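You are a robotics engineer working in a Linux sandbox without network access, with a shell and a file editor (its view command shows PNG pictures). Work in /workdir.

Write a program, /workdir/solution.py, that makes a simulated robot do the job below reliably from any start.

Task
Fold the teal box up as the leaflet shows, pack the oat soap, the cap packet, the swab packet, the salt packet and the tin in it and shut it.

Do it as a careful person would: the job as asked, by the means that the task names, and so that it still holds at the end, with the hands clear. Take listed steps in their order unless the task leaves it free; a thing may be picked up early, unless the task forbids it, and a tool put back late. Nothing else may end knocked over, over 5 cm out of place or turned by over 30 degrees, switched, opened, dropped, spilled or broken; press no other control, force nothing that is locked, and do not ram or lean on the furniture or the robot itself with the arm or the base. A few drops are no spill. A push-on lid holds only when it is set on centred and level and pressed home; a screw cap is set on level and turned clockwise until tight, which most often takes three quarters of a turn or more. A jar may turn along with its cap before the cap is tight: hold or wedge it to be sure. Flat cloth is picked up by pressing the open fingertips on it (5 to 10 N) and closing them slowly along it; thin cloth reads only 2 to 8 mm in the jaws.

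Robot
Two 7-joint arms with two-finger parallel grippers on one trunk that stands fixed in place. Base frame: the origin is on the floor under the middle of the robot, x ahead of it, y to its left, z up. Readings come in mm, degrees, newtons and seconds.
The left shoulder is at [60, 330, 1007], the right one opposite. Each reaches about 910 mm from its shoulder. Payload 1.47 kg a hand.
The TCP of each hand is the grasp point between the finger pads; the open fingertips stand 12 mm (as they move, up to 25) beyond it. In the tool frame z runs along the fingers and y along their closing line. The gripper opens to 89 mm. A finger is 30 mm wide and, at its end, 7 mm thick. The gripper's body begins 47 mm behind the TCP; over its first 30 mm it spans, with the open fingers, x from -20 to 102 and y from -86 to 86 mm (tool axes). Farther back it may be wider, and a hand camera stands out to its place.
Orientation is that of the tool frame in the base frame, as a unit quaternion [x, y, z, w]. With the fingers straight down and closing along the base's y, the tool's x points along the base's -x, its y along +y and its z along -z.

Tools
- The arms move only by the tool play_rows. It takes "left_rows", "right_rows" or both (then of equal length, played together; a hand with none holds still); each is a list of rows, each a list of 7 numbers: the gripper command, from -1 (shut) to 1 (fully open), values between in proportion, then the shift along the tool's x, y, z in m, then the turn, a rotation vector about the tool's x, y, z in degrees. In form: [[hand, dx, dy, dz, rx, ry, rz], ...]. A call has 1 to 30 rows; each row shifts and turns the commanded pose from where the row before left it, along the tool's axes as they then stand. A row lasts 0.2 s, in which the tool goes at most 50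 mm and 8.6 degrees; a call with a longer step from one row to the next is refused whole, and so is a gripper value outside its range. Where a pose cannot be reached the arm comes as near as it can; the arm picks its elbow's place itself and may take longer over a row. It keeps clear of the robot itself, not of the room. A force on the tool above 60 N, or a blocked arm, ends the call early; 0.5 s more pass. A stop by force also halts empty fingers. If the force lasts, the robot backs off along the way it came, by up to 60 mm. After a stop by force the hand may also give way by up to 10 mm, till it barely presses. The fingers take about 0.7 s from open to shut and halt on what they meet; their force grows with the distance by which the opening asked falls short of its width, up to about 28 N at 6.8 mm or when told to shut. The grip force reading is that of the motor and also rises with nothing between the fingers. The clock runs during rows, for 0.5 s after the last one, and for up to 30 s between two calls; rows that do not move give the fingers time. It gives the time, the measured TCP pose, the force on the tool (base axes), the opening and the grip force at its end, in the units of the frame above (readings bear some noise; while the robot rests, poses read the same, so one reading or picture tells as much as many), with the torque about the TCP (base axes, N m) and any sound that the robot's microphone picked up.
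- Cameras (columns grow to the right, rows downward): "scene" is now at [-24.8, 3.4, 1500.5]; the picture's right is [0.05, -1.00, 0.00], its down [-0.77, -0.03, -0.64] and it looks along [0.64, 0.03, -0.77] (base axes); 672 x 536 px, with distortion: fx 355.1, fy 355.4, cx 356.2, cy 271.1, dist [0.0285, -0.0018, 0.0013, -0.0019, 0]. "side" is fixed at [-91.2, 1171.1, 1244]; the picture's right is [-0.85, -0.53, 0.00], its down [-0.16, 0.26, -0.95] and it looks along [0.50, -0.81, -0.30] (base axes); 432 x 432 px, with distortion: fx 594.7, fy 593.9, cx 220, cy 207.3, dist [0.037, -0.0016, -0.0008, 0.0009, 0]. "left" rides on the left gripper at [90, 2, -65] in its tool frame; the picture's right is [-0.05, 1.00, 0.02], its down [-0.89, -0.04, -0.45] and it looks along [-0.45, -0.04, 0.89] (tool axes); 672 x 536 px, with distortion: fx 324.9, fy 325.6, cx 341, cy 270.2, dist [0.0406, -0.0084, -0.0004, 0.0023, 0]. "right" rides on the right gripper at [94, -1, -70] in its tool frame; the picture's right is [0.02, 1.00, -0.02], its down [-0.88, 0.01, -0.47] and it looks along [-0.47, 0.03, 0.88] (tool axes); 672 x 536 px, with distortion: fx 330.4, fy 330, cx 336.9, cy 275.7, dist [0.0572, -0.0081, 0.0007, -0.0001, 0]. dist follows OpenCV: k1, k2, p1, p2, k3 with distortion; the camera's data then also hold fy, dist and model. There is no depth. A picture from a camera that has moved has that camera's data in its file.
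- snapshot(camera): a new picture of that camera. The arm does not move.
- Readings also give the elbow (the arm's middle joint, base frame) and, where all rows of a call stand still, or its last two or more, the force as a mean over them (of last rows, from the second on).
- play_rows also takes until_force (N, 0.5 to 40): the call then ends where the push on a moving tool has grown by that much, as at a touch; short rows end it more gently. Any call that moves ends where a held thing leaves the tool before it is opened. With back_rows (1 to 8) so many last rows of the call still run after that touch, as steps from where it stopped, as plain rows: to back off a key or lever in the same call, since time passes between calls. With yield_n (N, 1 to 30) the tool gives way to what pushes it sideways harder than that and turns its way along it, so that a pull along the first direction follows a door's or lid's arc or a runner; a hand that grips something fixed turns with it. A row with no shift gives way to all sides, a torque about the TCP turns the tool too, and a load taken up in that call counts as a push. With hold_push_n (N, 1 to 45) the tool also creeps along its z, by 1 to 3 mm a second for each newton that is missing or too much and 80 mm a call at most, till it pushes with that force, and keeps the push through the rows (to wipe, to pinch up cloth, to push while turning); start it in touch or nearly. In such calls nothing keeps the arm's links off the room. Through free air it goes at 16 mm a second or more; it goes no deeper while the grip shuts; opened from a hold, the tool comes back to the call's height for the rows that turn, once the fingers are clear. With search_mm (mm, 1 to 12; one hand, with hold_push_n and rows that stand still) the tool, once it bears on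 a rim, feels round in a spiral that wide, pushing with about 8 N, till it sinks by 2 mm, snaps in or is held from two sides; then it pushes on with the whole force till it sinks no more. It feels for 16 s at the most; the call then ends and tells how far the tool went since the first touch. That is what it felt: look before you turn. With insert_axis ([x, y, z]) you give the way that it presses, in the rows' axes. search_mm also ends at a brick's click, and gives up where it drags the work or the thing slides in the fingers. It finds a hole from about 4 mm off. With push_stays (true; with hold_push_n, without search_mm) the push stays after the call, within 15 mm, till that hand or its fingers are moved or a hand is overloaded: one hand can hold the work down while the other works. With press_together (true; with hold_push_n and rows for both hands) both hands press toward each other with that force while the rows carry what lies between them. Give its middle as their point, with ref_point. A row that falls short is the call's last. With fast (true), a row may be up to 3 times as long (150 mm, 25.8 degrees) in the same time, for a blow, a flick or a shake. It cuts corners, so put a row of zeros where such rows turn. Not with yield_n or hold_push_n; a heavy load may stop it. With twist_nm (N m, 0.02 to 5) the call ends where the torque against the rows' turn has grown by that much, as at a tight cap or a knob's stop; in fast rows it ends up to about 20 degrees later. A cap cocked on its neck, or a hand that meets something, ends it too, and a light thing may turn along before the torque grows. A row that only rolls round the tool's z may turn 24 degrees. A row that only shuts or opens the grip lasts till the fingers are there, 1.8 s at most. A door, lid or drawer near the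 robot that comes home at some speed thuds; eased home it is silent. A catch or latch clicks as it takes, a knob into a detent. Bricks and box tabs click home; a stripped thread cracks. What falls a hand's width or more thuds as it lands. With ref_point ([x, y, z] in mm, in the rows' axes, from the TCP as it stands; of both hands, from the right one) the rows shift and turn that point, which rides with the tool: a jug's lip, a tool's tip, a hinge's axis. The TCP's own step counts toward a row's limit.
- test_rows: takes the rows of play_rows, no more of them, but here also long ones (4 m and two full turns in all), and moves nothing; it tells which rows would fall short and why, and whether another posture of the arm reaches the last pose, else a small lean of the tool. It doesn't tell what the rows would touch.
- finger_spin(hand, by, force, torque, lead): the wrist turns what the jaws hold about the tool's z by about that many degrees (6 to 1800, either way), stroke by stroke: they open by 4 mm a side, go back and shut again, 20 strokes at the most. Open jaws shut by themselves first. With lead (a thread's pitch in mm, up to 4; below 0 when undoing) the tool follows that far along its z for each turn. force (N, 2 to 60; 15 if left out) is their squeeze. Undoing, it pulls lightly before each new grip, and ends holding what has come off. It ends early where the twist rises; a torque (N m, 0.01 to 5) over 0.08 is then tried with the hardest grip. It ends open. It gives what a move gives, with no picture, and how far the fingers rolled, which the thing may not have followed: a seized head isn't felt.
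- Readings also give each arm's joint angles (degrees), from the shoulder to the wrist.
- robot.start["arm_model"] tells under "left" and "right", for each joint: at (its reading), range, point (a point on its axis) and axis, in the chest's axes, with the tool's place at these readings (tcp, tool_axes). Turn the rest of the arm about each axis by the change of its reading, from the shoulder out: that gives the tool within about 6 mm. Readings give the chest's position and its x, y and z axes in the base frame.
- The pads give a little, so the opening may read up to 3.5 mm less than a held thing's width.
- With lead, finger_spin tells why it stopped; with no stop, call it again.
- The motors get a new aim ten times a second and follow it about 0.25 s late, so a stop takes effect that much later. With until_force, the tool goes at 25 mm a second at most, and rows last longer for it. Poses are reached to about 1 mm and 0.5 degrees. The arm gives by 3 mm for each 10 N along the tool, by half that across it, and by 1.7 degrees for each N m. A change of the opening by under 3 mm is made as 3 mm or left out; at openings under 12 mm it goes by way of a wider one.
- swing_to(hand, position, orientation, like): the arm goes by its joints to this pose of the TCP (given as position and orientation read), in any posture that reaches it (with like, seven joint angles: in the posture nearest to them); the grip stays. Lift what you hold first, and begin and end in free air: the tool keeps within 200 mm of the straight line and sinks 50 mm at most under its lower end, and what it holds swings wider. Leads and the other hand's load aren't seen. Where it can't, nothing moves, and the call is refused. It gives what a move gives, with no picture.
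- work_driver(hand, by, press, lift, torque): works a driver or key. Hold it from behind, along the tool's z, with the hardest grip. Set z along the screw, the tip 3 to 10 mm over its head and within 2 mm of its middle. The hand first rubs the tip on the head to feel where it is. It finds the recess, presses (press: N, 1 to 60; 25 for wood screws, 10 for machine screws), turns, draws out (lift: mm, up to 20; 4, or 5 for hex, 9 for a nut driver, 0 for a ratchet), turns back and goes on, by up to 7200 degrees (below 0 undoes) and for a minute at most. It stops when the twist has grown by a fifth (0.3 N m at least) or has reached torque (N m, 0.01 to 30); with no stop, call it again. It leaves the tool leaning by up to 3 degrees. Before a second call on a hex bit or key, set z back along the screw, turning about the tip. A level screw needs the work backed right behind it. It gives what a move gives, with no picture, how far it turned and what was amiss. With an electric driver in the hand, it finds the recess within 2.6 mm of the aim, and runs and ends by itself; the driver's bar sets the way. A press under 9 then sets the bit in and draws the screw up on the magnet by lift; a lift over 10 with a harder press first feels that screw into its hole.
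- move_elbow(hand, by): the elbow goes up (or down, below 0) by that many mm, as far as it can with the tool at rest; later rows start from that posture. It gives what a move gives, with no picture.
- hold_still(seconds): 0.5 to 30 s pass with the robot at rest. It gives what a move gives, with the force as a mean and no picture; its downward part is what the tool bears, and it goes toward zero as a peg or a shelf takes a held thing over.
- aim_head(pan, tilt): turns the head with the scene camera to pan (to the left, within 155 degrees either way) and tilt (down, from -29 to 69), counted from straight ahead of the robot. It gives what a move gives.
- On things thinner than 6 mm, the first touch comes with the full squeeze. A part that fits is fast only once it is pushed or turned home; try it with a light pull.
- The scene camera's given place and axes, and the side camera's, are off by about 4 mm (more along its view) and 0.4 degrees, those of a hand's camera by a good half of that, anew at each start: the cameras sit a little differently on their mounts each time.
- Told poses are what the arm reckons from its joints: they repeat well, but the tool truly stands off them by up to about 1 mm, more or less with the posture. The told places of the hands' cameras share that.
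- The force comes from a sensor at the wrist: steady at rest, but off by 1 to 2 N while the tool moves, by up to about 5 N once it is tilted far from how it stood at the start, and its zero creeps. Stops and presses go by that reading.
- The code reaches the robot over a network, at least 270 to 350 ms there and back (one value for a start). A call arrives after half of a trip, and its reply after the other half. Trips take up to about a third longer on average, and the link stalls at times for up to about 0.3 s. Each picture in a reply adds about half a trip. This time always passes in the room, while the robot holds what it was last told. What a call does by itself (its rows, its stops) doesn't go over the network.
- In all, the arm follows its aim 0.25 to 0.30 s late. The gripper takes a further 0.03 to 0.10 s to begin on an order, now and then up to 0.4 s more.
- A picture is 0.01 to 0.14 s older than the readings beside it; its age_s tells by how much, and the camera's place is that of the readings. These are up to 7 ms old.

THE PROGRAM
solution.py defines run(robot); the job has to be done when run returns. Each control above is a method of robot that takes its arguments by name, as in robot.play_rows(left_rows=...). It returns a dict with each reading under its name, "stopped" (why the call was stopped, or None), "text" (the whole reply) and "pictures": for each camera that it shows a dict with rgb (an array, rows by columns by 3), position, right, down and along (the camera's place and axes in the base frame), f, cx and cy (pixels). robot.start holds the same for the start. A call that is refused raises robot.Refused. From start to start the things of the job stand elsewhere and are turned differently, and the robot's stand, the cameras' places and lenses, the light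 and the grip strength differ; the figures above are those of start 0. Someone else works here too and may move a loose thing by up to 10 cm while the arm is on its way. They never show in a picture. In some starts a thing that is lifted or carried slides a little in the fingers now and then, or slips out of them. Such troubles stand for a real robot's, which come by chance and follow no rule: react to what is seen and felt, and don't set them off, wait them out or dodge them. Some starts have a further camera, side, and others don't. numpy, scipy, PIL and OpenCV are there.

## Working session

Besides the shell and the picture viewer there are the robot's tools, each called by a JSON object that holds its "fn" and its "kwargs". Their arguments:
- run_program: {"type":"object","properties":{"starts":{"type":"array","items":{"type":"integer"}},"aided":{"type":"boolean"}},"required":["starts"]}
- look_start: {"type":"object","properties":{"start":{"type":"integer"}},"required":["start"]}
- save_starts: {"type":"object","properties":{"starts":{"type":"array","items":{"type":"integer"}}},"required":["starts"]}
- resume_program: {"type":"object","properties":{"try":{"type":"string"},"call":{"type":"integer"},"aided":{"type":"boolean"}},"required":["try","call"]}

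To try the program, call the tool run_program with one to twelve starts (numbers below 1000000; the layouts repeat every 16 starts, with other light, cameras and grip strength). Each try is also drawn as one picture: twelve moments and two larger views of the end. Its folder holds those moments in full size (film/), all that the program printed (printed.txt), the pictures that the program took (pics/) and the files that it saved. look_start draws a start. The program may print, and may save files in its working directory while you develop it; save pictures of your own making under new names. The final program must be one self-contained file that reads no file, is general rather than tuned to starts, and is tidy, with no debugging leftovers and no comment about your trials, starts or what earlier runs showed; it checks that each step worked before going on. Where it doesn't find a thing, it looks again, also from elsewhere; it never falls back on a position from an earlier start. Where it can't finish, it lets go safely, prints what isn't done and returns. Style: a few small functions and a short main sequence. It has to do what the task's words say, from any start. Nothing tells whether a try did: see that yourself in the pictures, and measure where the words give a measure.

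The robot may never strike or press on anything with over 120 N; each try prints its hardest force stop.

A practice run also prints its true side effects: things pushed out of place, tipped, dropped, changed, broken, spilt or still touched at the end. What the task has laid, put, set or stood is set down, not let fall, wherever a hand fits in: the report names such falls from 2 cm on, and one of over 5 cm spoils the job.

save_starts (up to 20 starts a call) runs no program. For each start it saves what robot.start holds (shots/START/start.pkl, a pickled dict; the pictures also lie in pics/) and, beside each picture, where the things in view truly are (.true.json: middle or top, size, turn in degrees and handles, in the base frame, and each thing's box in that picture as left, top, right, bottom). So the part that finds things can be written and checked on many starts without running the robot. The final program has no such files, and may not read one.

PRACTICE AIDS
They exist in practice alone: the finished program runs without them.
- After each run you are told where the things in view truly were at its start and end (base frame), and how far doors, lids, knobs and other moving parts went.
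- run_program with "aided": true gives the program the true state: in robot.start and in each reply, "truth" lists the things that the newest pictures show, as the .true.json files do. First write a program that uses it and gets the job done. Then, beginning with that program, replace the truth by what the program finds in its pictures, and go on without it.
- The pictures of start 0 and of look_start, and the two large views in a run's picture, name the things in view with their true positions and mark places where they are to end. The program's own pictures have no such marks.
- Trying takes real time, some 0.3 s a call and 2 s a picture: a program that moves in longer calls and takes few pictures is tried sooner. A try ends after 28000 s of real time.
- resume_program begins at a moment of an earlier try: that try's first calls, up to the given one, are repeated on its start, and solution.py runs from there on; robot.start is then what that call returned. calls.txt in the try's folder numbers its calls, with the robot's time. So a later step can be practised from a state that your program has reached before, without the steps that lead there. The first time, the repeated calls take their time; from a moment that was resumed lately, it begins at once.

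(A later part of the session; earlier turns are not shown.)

View /workdir/tmp/a.png

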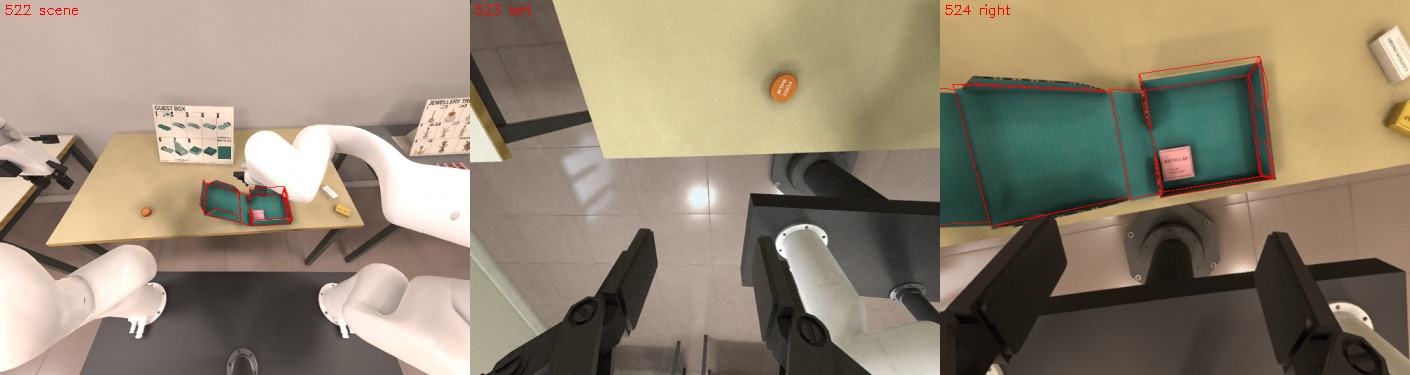

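```bash
cd /workdir && wc -l src/*.py && cat src/1_core.py
```

```text
  268 src/1_core.py
  151 src/2_vision.py
  189 src/3_box.py
  115 src/4_table.py
  332 src/5_fold.py
  254 src/6_pack.py
   99 src/7_main.py
 1408 total
"""Fold the teal box, pack the five things in it and shut it.

Lengths are in mm, angles in degrees and forces in newtons. The box frame has its
origin in the middle of the box's floor, x pointing away from the robot and y towards
the lid. One hand pins the card while the other folds it: the "front" hand works at the
front wall's end of the blank, the "rear" hand at the lid's end.
"""
import re
from collections import namedtuple
from contextlib import suppress
from functools import cache, partial
from itertools import product

import cv2
import numpy as np
from scipy.ndimage import maximum_filter1d
from scipy.optimize import least_squares, linear_sum_assignment
from scipy.spatial import KDTree
from scipy.spatial.transform import Rotation as Rot

TRIES = 5


class Trouble(Exception):
    """A step did not work out."""


def vec(*values):
    return np.array(values, float)


def ray(angle):
    return vec(np.cos(np.radians(angle)), np.sin(np.radians(angle)))


def bearing(v):
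    return float(np.degrees(np.arctan2(v[1], v[0])))


def nearest(angle, to, period=360):
    return to + (angle - to + period / 2) % period - period / 2


def spin(axis, angle):
    return Rot.from_rotvec(np.multiply(axis, angle), degrees=True)


def steps(start, end, size):
    return np.linspace(start, end, 2 + int(abs(end - start) / size))


def blend(keys, count):
    """Rows of numbers that lead through the keys in so many steps each."""
    return [row for a, b in zip(keys, keys[1:]) for row in np.linspace(a, b, count + 1)[1:]]


# ---------------------------------------------------------------- arms

UP = vec(0, 0, 1)
TIP = vec(0, 0, 24.3)       # middle of the shut fingers' end, in the tool frame
TOE = vec(15, 0, 24.3)      # its edge on the camera's side
HEEL = vec(-15, 0, 24.3)    # its other edge
LENS = vec(92, 0, -67)
LENS_TILT = 27
CAMERA_ERROR = vec(2.5, 2.5, 2.5, .25, .25, .25, .007, .15, .15)    # its usual size; see View
CLEAR_HEIGHT = 1000         # above everything but the leaflet
FAST, SLOW = 45, 11         # mm a row, in free air and near things

# The tool, turned by `turn`, has its point `at` on `point`; it gets there at `pace`.
Pose = namedtuple('Pose', 'point turn at gap pace', defaults=(TIP, 0, SLOW))


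def tool(heading, lean=0, towards=0):
    """Fingers down, the camera on the side `heading`, the wrist leaning `towards`."""
    return spin(vec(*ray(towards + 90), 0), lean) * spin(UP, heading) * spin((1, 0, 0), 180)


def lean_and_heading(turn):
    shaft = -turn.apply(UP)
    lean = vec(*ray(bearing(shaft) + 90), 0) * np.degrees(np.arccos(np.clip(shaft[2], -1, 1)))
    return lean, bearing((spin(lean, -1) * turn).apply((1, 0, 0)))


def finger_length(gap):
    return float(np.interp(gap, (0, 11, 22, 44, 67, 89), (24.3, 25.1, 24.9, 23.3, 19.2, 12)))


class Arm:
    """One arm, with the pose that it was last told to take."""

    def __init__(self, rig, name):
        self.rig, self.name = rig, name
        self.side = 1 if name == 'left' else -1
        self.shoulder = vec(60, 330 * self.side, 1007)
        self.gap = self.read('finger_gap')
        self.sync()

    def read(self, key):
        return self.rig.reply[f'{self.name}_{key}']

    def force(self):
        return vec(*self.read('force'))

    def where(self, at=TIP):
        return self.read('position') + Rot.from_quat(self.read('orientation')).apply(at)

    def sync(self):
        self.tcp, self.turn = vec(*self.read('position')), Rot.from_quat(self.read('orientation'))

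    def stretch(self, tcp, turn):
        """Distance from the shoulder to the wrist's bending joint."""
        offset = turn.inv().apply(tcp - self.shoulder) - 247 * UP
        return np.hypot(np.hypot(*offset[:2]) - 76, offset[2])

    def can_turn_to(self, pose):
        roll = lean_and_heading(pose.turn)[1] - bearing(pose.point - self.shoulder)
        return abs(nearest(roll + 10 * self.side, 0)) < 160

    def resolve(self, pose):
        """TCP and turn for a pose, leaning towards the shoulder where the reach needs it."""
        axis = vec(*ray(bearing(pose.point - self.shoulder) - 90), 0)
        for lean in np.arange(0, 45, .5):
            turn = spin(axis, lean) * pose.turn
            tcp = pose.point - turn.apply(pose.at)
            if self.stretch(tcp, turn) < 637:
                break
        return tcp, turn

    def route(self, poses):
        """The poses, filled in to one (tcp, turn, gap) a row."""
        forearm = self.where(-247 * UP) - self.read('elbow')
        tcp, (lean, heading) = self.tcp, lean_and_heading(self.turn)
        heading = nearest(heading, bearing(forearm) + self.side * self.read('joint angles')[6])
        route = []
        for pose in poses:
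            goal, turn = self.resolve(pose)
            to_lean, to_heading = lean_and_heading(turn)
            to_heading = nearest(to_heading, heading)
            if abs(to_heading - heading) > 40:    # go round the way that the wrist allows
                to_heading = nearest(to_heading, bearing(goal - self.shoulder) - 10 * self.side)
            swing = np.hypot(np.linalg.norm(to_lean - lean), to_heading - heading)
            count = int(max(np.linalg.norm(goal - tcp) / pose.pace, swing / 7.2)) + 1
            for f in np.arange(1, count + 1) / count:
                turn = spin(lean + f * (to_lean - lean), 1) * tool(heading + f * (to_heading - heading))
                route.append((tcp + f * (goal - tcp), turn, pose.gap))
            tcp, lean, heading = goal, to_lean, to_heading
        return route

    def row(self, tcp, turn, gap):
        shift = self.turn.inv().apply(tcp - self.tcp) / 1000
        roll = (self.turn.inv() * turn).as_rotvec(degrees=True)
        self.tcp, self.turn, self.gap = tcp, turn, gap
        return [float(v) for v in (np.clip(gap / 44.4 - 1, -1, 1), *shift, *roll)]

    def moved(self, shift=0, **changes):
        """The present pose, shifted."""
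        return Pose(self.tcp + shift, self.turn, 0 * UP, self.gap)._replace(**changes)

    def follow(self, *poses, **options):
        return self.rig.follow({self: poses}, **options)

    def feel_to(self, *poses):
        """Go through poses gently; nothing ought to be in the way."""
        if self.follow(*poses, until_force=5):
            raise Trouble('the fingers met something on their way')

    def give(self, force):
        """How far the arm yields to a force on the tool."""
        out = self.tcp - self.shoulder
        span, axes = np.hypot(*out[:2]), spin(UP, bearing(out))
        compliance = vec((550, 0, .48 * span), (0, 1.65 * span, 0), (.48 * span, 0, 1.13 * span))
        return axes.apply(compliance @ axes.inv().apply(force) / 1000)

    def eased(self, share=1):
        """The pose in which the push on the tool is gone, or more than that."""
        return self.moved(self.give(share * self.force()), pace=6)

    def bear(self, force, dwell=0):
        """Shift the aim by as much as brings the force on the tool to this one."""
        self.follow(self.moved(-self.give(force - self.force()), pace=3.5), dwell=dwell)

    def press(self, newtons):
        """Bear down on what is under the fingers."""
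        drift = self.force() * (1, 1, 0)
        for _ in range(6):
            self.bear(newtons * UP + drift)
            if self.force()[2] > .8 * newtons:
                return
        raise Trouble('the fingers found nothing to press on')

    def rise(self, height):
        """Ease off whatever the fingers press on, then go straight up to a height."""
        rise = height - self.where()[2]
        if rise > 20:
            eased = self.give(1.2 * self.force()) * (np.linalg.norm(self.force()) > 5)
            self.follow(*[self.moved(eased + up * UP, pace=pace) for up, pace in ((0, 6), (10, SLOW), (rise, FAST))])

    def settle(self, pose):
        """Go to a pose in free air by the joints, with the elbow up."""
        tcp, turn = self.resolve(pose)
        out = bearing(tcp - self.shoulder)
        roll = nearest(lean_and_heading(turn)[1] - out, -10 * self.side)
        self.rig.reply = self.rig.robot.swing_to(
            hand=self.name, position=tcp.tolist(), orientation=turn.as_quat().tolist(),
            like=[-self.side * out, 0, 0, 115, 0, 65, self.side * roll])
        self.rig.wait()
        self.sync()

    def park(self):
        rest = Pose(vec(330, 560 * self.side, 1050), tool(0))
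        if np.linalg.norm(self.where() - rest.point) > 5:
            self.settle(rest)

    def withdraw(self):
        """Let go of the card and take the hand aside."""
        if self.where()[2] < CLEAR_HEIGHT - 100:
            self.follow(self.eased())
            self.follow(self.moved(gap=max(self.gap, 16)), dwell=.6)
        self.rise(CLEAR_HEIGHT)
        self.park()


class Rig:
    """The robot, with its latest readings."""

    def __init__(self, robot):
        self.robot = robot
        self.wait()
        self.arms = self.left, self.right = Arm(self, 'left'), Arm(self, 'right')
        self.clicks = 0
        self.camera_errors = {name: 0 * CAMERA_ERROR for name in ('left', 'right', 'scene')}

    def wait(self, seconds=.5):
        self.reply = self.robot.hold_still(seconds=seconds)

    def follow(self, plans, dwell=0, heed_slips=True, **options):
        """Lead arms through their poses together. Tells whether a wanted touch ended it."""
        routes = {arm: arm.route(poses) for arm, poses in plans.items()}
        ahead = range(max(map(len, routes.values())) + int(dwell * 5))
        while ahead:
            rows = {f'{arm.name}_rows': [arm.row(*route[min(i, len(route) - 1)]) for i in ahead[:30]]
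                    for arm, route in routes.items()}
            self.reply = self.robot.play_rows(**rows, **options)
            self.clicks += self.reply['text'].count('click')
            stop, played = self.reply['stopped'], 30
            if stop or 'out of reach' in self.reply['text']:
                short = max(np.linalg.norm(arm.tcp - arm.read('position')) for arm in routes)
                for arm in self.arms if stop else routes:
                    arm.sync()
                if stop and 'until_force' in options:
                    return True
                if not heed_slips and (slip := re.search(r'row (\d+).*left the tool', stop or '')):
                    played = max(1, int(slip[1]))
                elif stop or short > 8:
                    raise Trouble(stop or 'a pose is out of reach')
            ahead = ahead[played:]
        return False

    def withdraw(self):
        lower, higher = sorted(self.arms, key=lambda arm: arm.tcp[2])
        with suppress(Trouble, self.robot.Refused):    # the other arm may be in its way
            higher.withdraw()
        lower.withdraw()
        higher.withdraw()

    def look(self, camera):
        picture = self.robot.snapshot(camera=camera)['pictures'][camera]
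        return View(picture, self.camera_errors[camera])
```

```bash
cd /workdir && cat src/5_fold.py
```

```text
# ---------------------------------------------------------------- folding

def slope(out, angle):
    """The direction of a panel that points `out` when flat, folded up by an angle."""
    return vec(*ray(out) * ray(angle)[0], ray(angle)[1])


def between(start, goal):
    return [start._replace(origin=start.origin + f * (goal.origin - start.origin),
                           yaw=start.yaw + f * (goal.yaw - start.yaw)) for f in np.linspace(0, 1, 15)]


def draw_near(box, name, slack=7):
    """Drag the box to the station by a side that stands."""
    def grip(frame, gap=0):
        return frame.pose((84.5 * np.sign(PANELS[name].hinge[0]), 30, 30), tool(90), gap=gap)

    arm, station, ends = box.front, box.site.station, vec((0, -150, 0), (0, 310, 0))
    box.overlook()
    for _ in range(4):
        if np.all(abs(station.local(box.frame.world(ends)) - ends) < vec(1, 3, 1) * slack):
            return
        box.stand_by(box.rear)
        box.visit(arm, grip(box.frame, 36))
        arm.follow(grip(box.frame), dwell=1)
        arm.follow(*map(grip, between(box.frame, station)))
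        arm.follow(grip(station, 36), dwell=.6)
        box.frame = station
        box.overlook()
    raise Trouble('the box does not follow the hand')


def look_over(box, _):
    """See that the box has not strayed from the station, if it has a side to be dragged by."""
    side = max(('far side', 'near side'), key=box.angles.get)
    if box.angles[side] > 70 and box.angles['lid'] < 12:
        draw_near(box, side, 18)
    else:
        box.overlook()


def side_on(out, corner):
    """The turn that offers a panel the narrow side of the fingers above this corner."""
    return tool(out if corner is HEEL else out + 180, 3, out + 180)


def catch_edge(arm, outward):
    """Slide the fingers along the table until they push against the card's edge."""
    arm.follow(arm.moved(-5 * UP, pace=3))
    for _ in range(2):
        if arm.force()[2] < 2.5:
            arm.follow(arm.moved(-arm.give(4 * UP) - .5 * UP, pace=3))
    down = 4.5 if arm.force()[2] >= 2.5 else 0    # no table lies under an overhanging edge
    for _ in range(8):
        arm.bear(9.5 * outward + down * UP)
        if arm.force() @ outward - arm.force()[2] > 7.5 - down:
            return
    raise Trouble('the fingers did not catch the edge of the card')


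def prise(box, arm, hinge, out, length, corner):
    """Rub a flat panel up by its edge: first a little, which gives a better hold, then far."""
    def rub(a):
        along, across = (box.frame.axes @ slope(out, a + quarter) for quarter in (0, 90))
        push = np.interp(a, (25, 66), (10, 7)) * along - across
        return arm.moved(pivot + length * along - arm.give(push) - arm.tcp)

    def beside(a, clear=14):
        return box.pose(hinge + (length + clear) * slope(out, a), side_on(out, corner), corner)

    box.visit(arm, beside(3, 9))
    outward = box.frame.axes @ slope(out, 0)
    for angle in 17, 66:
        catch_edge(arm, outward)
        pivot = arm.tcp + arm.give(arm.force()) - length * outward
        hinge = hinge + ((arm.where(corner) - box.frame.world(hinge)) @ outward - length) * slope(out, 0)
        arm.follow(*map(rub, (0, 3, *steps(7, angle, 7))), dwell=.6)
        arm.follow(*map(beside, steps(angle, 8, 25)), beside(3, 5))


def push_over(box, arm, hinge, out, length, corner, angle, dwell):
    """Fold a half raised panel on from outside, far enough to make up for its springing back."""
    def pose(a, clear=0):
        reach = length * slope(out, a) - 14 * UP if a <= 90 else (length - 14) * slope(out, a) + 1.5 * UP
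        return box.pose(hinge + reach + clear * slope(out, 0), side_on(out, corner), corner)

    arm.follow(pose(22, 16), *map(pose, steps(22, angle, 8)), dwell=dwell)
    arm.follow(*map(pose, steps(angle, .43 * angle, 12)))


# Where the card is pinned, where along the crease it is prised and pushed, how far, and where it is to rest.
FOLDS = {
    'near side': ((52, 55), 50, -20, 158, 90),
    'far side': ((-52, 55), 50, -20, 158, 90),
    'far wing': ((-55, 236), 242, 279, 166, 97),
    'near wing': ((50, 236), 242, 279, 166, 97),
    'flap': ((0, 228), 0, 0, 94, 50),
}


def fold_up(box, name):
    part, ((across, pinned), prised, pushed, angle, rest) = PANELS[name], FOLDS[name]
    corner, dwell = (HEEL, 1) if name == 'flap' else (TOE, 4.5)
    end = -1 if 'side' in name else 1
    if end < 0 and (box.frame.axes @ part.hinge)[1] * box.rear.side > 35:    # it faces the rear arm
        end, pinned, prised, pushed = 1, -pinned, -prised, -pushed
    worker, helper = (box.rear, box.front)[::end]
    hinge = part.hinge + (0, pushed, 0)
    box.stand_by(worker, {0: -125 * end, 90: 90, 180: 0}[part.out])
    box.pin(helper, across, pinned)
    if box.angles[name] < 22:
        prise(box, worker, part.hinge + (0, prised, 0), part.out, part.length, corner)
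        box.angles[name] = 32
        box.locate(15, np.inf)
    else:
        box.visit(worker, box.pose(hinge + 68 * slope(part.out, 0) + 8 * UP, side_on(part.out, corner), corner))
    push_over(box, worker, hinge, part.out, part.length, corner, angle + box.overfold[name], dwell)
    box.angles.update({ear: -20 for ear in PANELS if PANELS[ear].parent == name})    # the floor bends them back
    box.check(worker, name, rest)


def touch_up(box, name):
    if box.measure(name, box.overlook()) < FOLDS[name][-1] - 9:
        fold_up(box, name)


def fold_in(box, name):
    """Sweep an ear inward, low and near its tip so that its side wall stays up."""
    def pose(a, clear=0):
        along, inward = ray(a)
        reach = (side * (.6 - 43 * inward + 8 * np.clip(4 * along, -1, 1) + clear), end * (43 * along + 15), 9)
        return box.pose(part.hinge + reach, tool(part.out))

    if box.angles[name] > 80:    # a second look has found it in
        return
    part = PANELS[name]
    side, end = np.sign(part.hinge[:2])
    worker, helper = (box.rear, box.front)[::int(end)]
    if helper.force()[2] < 15:
        box.stand_by(worker)
        box.pin(helper, 0, -45 * end, 22)
    angle = 155 + 3 * end + box.overfold[name]
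    box.visit(worker, pose(0, 52))
    worker.follow(*map(pose, steps(0, angle, 12)), dwell=2.4)
    worker.follow(*map(pose, steps(angle, 55, 15)), box.pose((0, 155 * end, 60), tool(part.out), pace=25))
    box.check(worker, name, 87, 12)


def square_up(box, name):
    """Stand a side upright again after its ears have pulled it outward."""
    side = np.sign(PANELS[name].hinge[0])
    away, upright, clear = (box.pose((x * side, 40, 30), tool(90, 15, 90)) for x in (135, 92, 101))
    if box.front.force()[2] < 15:
        box.pin(box.front, 0, -45, 22)
    box.visit(box.rear, away)
    box.rear.follow(upright, dwell=.4)
    box.rear.follow(clear)
    box.check(box.rear, name, 90, 7)


def over_front(box, way):
    """Poses over the front panels, from (y, z, lean) of the fingers' leading edge."""
    return [box.pose((0, y, z), tool(-90, lean, -90), HEEL, pace=7) for y, z, lean in way]


def pin_for_front(box):
    if box.rear.force()[2] < 15:
        box.stand_by(box.front)
        box.pin(box.rear, 0, 55, 25)


def wedge_up(box, name):
    """Prise the inner wall up, then get under it and drive the front wall up with it."""
    wedge = (-210, 13, 24), (-172, 13, 24), (-161, 34, 28), (-138, 60, 28), (-108, 73, 28), (-81, 74, 25), (-66, 71, 15)
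    pin_for_front(box)
    if sum(map(box.angles.get, creases(name))) < 20:
        prise(box, box.front, vec(0, -146, 0), -90, 51.5, HEEL)
    else:
        box.visit(box.front, *over_front(box, wedge[:1]))
    box.front.follow(*over_front(box, wedge), dwell=1)
    box.front.follow(*over_front(box, [(-90, 85, 20), (-160, 80, 20)]))
    box.angles.update({'wall top': 0, name: 29})
    box.check(box.front, 'front wall', 44, 15)


def crease(box, name):
    """Press on the ridge, and towards the ears, until the narrow top of the double wall lies over."""
    way = (-145, 56, 20), (-128, 57, 20), (-103, 67, 20), (-80, 67, 15), (-76, 60.5, 2)
    arm = box.front
    pin_for_front(box)
    box.visit(arm, *over_front(box, [(-160, 60, 20)]))
    arm.follow(*over_front(box, way))
    for newtons in 9, 12, 22, 28:
        arm.bear(newtons * box.frame.axes @ (0, -.42, 1), dwell=.4)
    for _ in range(8):
        ridge = arm.where()[2]
        arm.bear(36 * box.frame.axes @ (0, -.3, 1), dwell=4)
        if arm.where()[2] > ridge - .25:
            break
    if not 51 < box.frame.local(arm.where())[2] < 56.5:
        raise Trouble(f'the {name} did not give way')
    box.angles.update({name: 52, 'inner wall': 25})
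    box.check(arm, 'front wall', 50, 15)


def roll_over(box, name):
    """Close the open jaws over the double wall, which rolls the inner wall down, and press its tabs home."""
    def pose(wall, depth, lean, gap):
        point = PANELS['front wall'].hinge + (54 - depth) * slope(-90, wall) + slope(-90, wall - 90)
        return box.pose(point, tool(0, lean, -90), vec(0, max(gap, 6) / 2, finger_length(gap)), gap)

    def close(rows, dwell=0):    # a panel that snaps away from a finger passes for a slip
        box.rig.follow({arm: [pose(*row) for row in rows], box.rear: [pin]}, dwell, heed_slips=False)

    def press_home(*forces):
        for newtons in forces:
            if not box.rig.clicks:
                arm.bear(newtons * UP, dwell=2)

    way = (30, 0, 40, 80), (55, 12, 45, 80), (88, 12, 45, 80), (89, 14, 45, 55), (90, 34, 45, 52), \
        (90, 38, 35, 40), (90, 38, 17, 28), (90, 42, 6, 16), (90, 44, 0, 16)
    pin_for_front(box)
    arm, pin = box.front, box.rear.moved()
    box.visit(arm, pose(*way[0]), 130)
    close(blend(way, 5))
    for _ in range(8):
        if arm.read('finger_gap') > 7:    # the tabs scrape over the floor
            close([(90, 44, 0, 0)], 2.4)
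    press_home(20, 30, 36, 40)
    arm.follow(arm.eased()._replace(pace=4))
    arm.follow(arm.moved(gap=24), dwell=.6)
    box.angles.update({'wall top': 90, name: 90})
    box.check(arm, 'front wall', 90)
    box.visit(arm, box.pose((0, -86, 60), tool(-90)))
    press_home(15, 25, 35, 40, 40, 40)
    if not box.rig.clicks:
        raise Trouble('the tabs did not click home')


def hold_ridge(box):
    box.visit(box.front, box.pose((0, -135, 72), tool(-90, 30, -90)))
    box.front.feel_to(box.pose((0, -91, 60), tool(-90, 30, -90)))
    box.front.press(15)
    box.locate(8)


def behind_lid(box, way):
    """Poses behind the lid, from (angle, distance, lean) about the back wall's crease."""
    return [box.pose(PANELS['back wall'].hinge + distance * slope(90, angle), tool(90, lean, 90), HEEL, pace=14)
            for angle, distance, lean in way]


UNDER_LID = (32, 300, 28), (8, 270, 28), (7, 205, 28), (25, 185, 40), (50, 170, 50), (75, 160, 40)


def swing_up(box, name):
    """Crease the back wall by swinging the lid on its near wing, then push it upright."""
    def grip(angle, gap=0, up=0):
        swing = spin((1, 0, 0), angle)
        return box.pose(PANELS['back wall'].hinge + swing.apply((-78.5, 129, 18 + up)),
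                        swing * spin((0, 1, 0), 6) * tool(90, 24, 90), gap=gap)

    arm, start = box.rear, max(box.angles[name], 0)
    box.stand_by(arm)
    hold_ridge(box)
    box.visit(arm, grip(start, 36), 110 + 3 * start)
    arm.follow(grip(start), dwell=1)
    arm.follow(*map(grip, steps(start, 70, 4)), dwell=2)
    arm.follow(*map(grip, steps(70, 27, 4)))
    arm.follow(grip(27, 36), dwell=1)
    arm.follow(grip(27, 36, 50), *behind_lid(box, [(50, 270, 10), *UNDER_LID, (97, 160, 20)]), dwell=3)
    arm.follow(*behind_lid(box, [(70, 170, 40), (45, 190, 45), (22, 215, 35), (22, 290, 30)]))
    box.angles[name] = 32
    if box.measure(name, box.overlook(np.inf)) < 20:
        raise Trouble(f'the {name} sprang back too far')


def on_lid(angle, along, inside=-1):
    """A point by the lid, which has swung by an angle from lying flat, on the upright back wall."""
    return PANELS['back wall'].hinge + 54 * UP + along * slope(90, angle) + inside * slope(90, angle + 90)


def over_lid(box, angles, along, leans):
    return [box.pose(on_lid(angle, along), tool(90, np.interp(angle, angles, leans), 90), HEEL, pace=8)
            for angle in steps(*angles, 3)]


def tuck_flap(box):
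    """The rear fingers' end lies flat on the lid's root, which holds the box and sets the lid's angle.

    The front fingers push the flap's tip past the front wall, and it slides in along them.
    """
    def rock(start, end):
        rear.follow(*[Pose(rear.tcp + rear.turn.apply(TIP), box.pose(UP, tool(90, 180 - angle, 90)).turn)
                      for angle in steps(start, end, 1)], dwell=1)

    def steer(flap, clear=0):
        tip = on_lid(158, *((166.7, 0) + 46.2 * ray(flap)))
        return box.pose(tip - (0, clear, 13), tool(-90, np.interp(flap, (70, 100), (-8, 2)), -90), HEEL)

    rear, front = box.rear, box.front
    rock(153, 158)
    rear.press(20)
    if box.frame.local(rear.where())[2] < 45:
        raise Trouble('the lid got away from the fingers')
    front.follow(*over_front(box, [(-125, 40, 30), (-157, 82, 30)]))
    front.feel_to(steer(45, 30), *map(steer, steps(45, 100, 5)))
    rock(158, 172)
    front.follow(steer(100, 70))
    rock(172, 179)
    rear.follow(rear.eased(1.2), rear.moved(40 * UP))


def shut(box, name):
    """Push the lid over, with the front fingers as a stop for the box; tuck its flap in and press it down."""
    arm = box.rear
    box.stand_by(arm)
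    if box.angles[name] < 80:
        above, stop = over_front(box, [(-122, 80, 30), (-89.5, 35, 30)])
        box.visit(box.front, above)
        box.front.feel_to(stop)
        arm.follow(*behind_lid(box, [*UNDER_LID, (88, 160, 25), (86, 73, 27)]), *over_lid(box, (90, 153), 17, (27, 27)))
        tuck_flap(box)
    arm.follow(*over_lid(box, (160, 181.5), 102, (10, 0)), dwell=3)
    arm.follow(arm.moved(30 * UP, pace=4))
    box.lift(arm, 200)
    box.angles = dict.fromkeys(PANELS, 90)
    views = box.overlook(np.inf)
    if overflow(views, box.frame, box_faces(box.angles)) > .1 or box.measure(name, views) < 84:
        raise Trouble(f'the {name} sprang open again')
```

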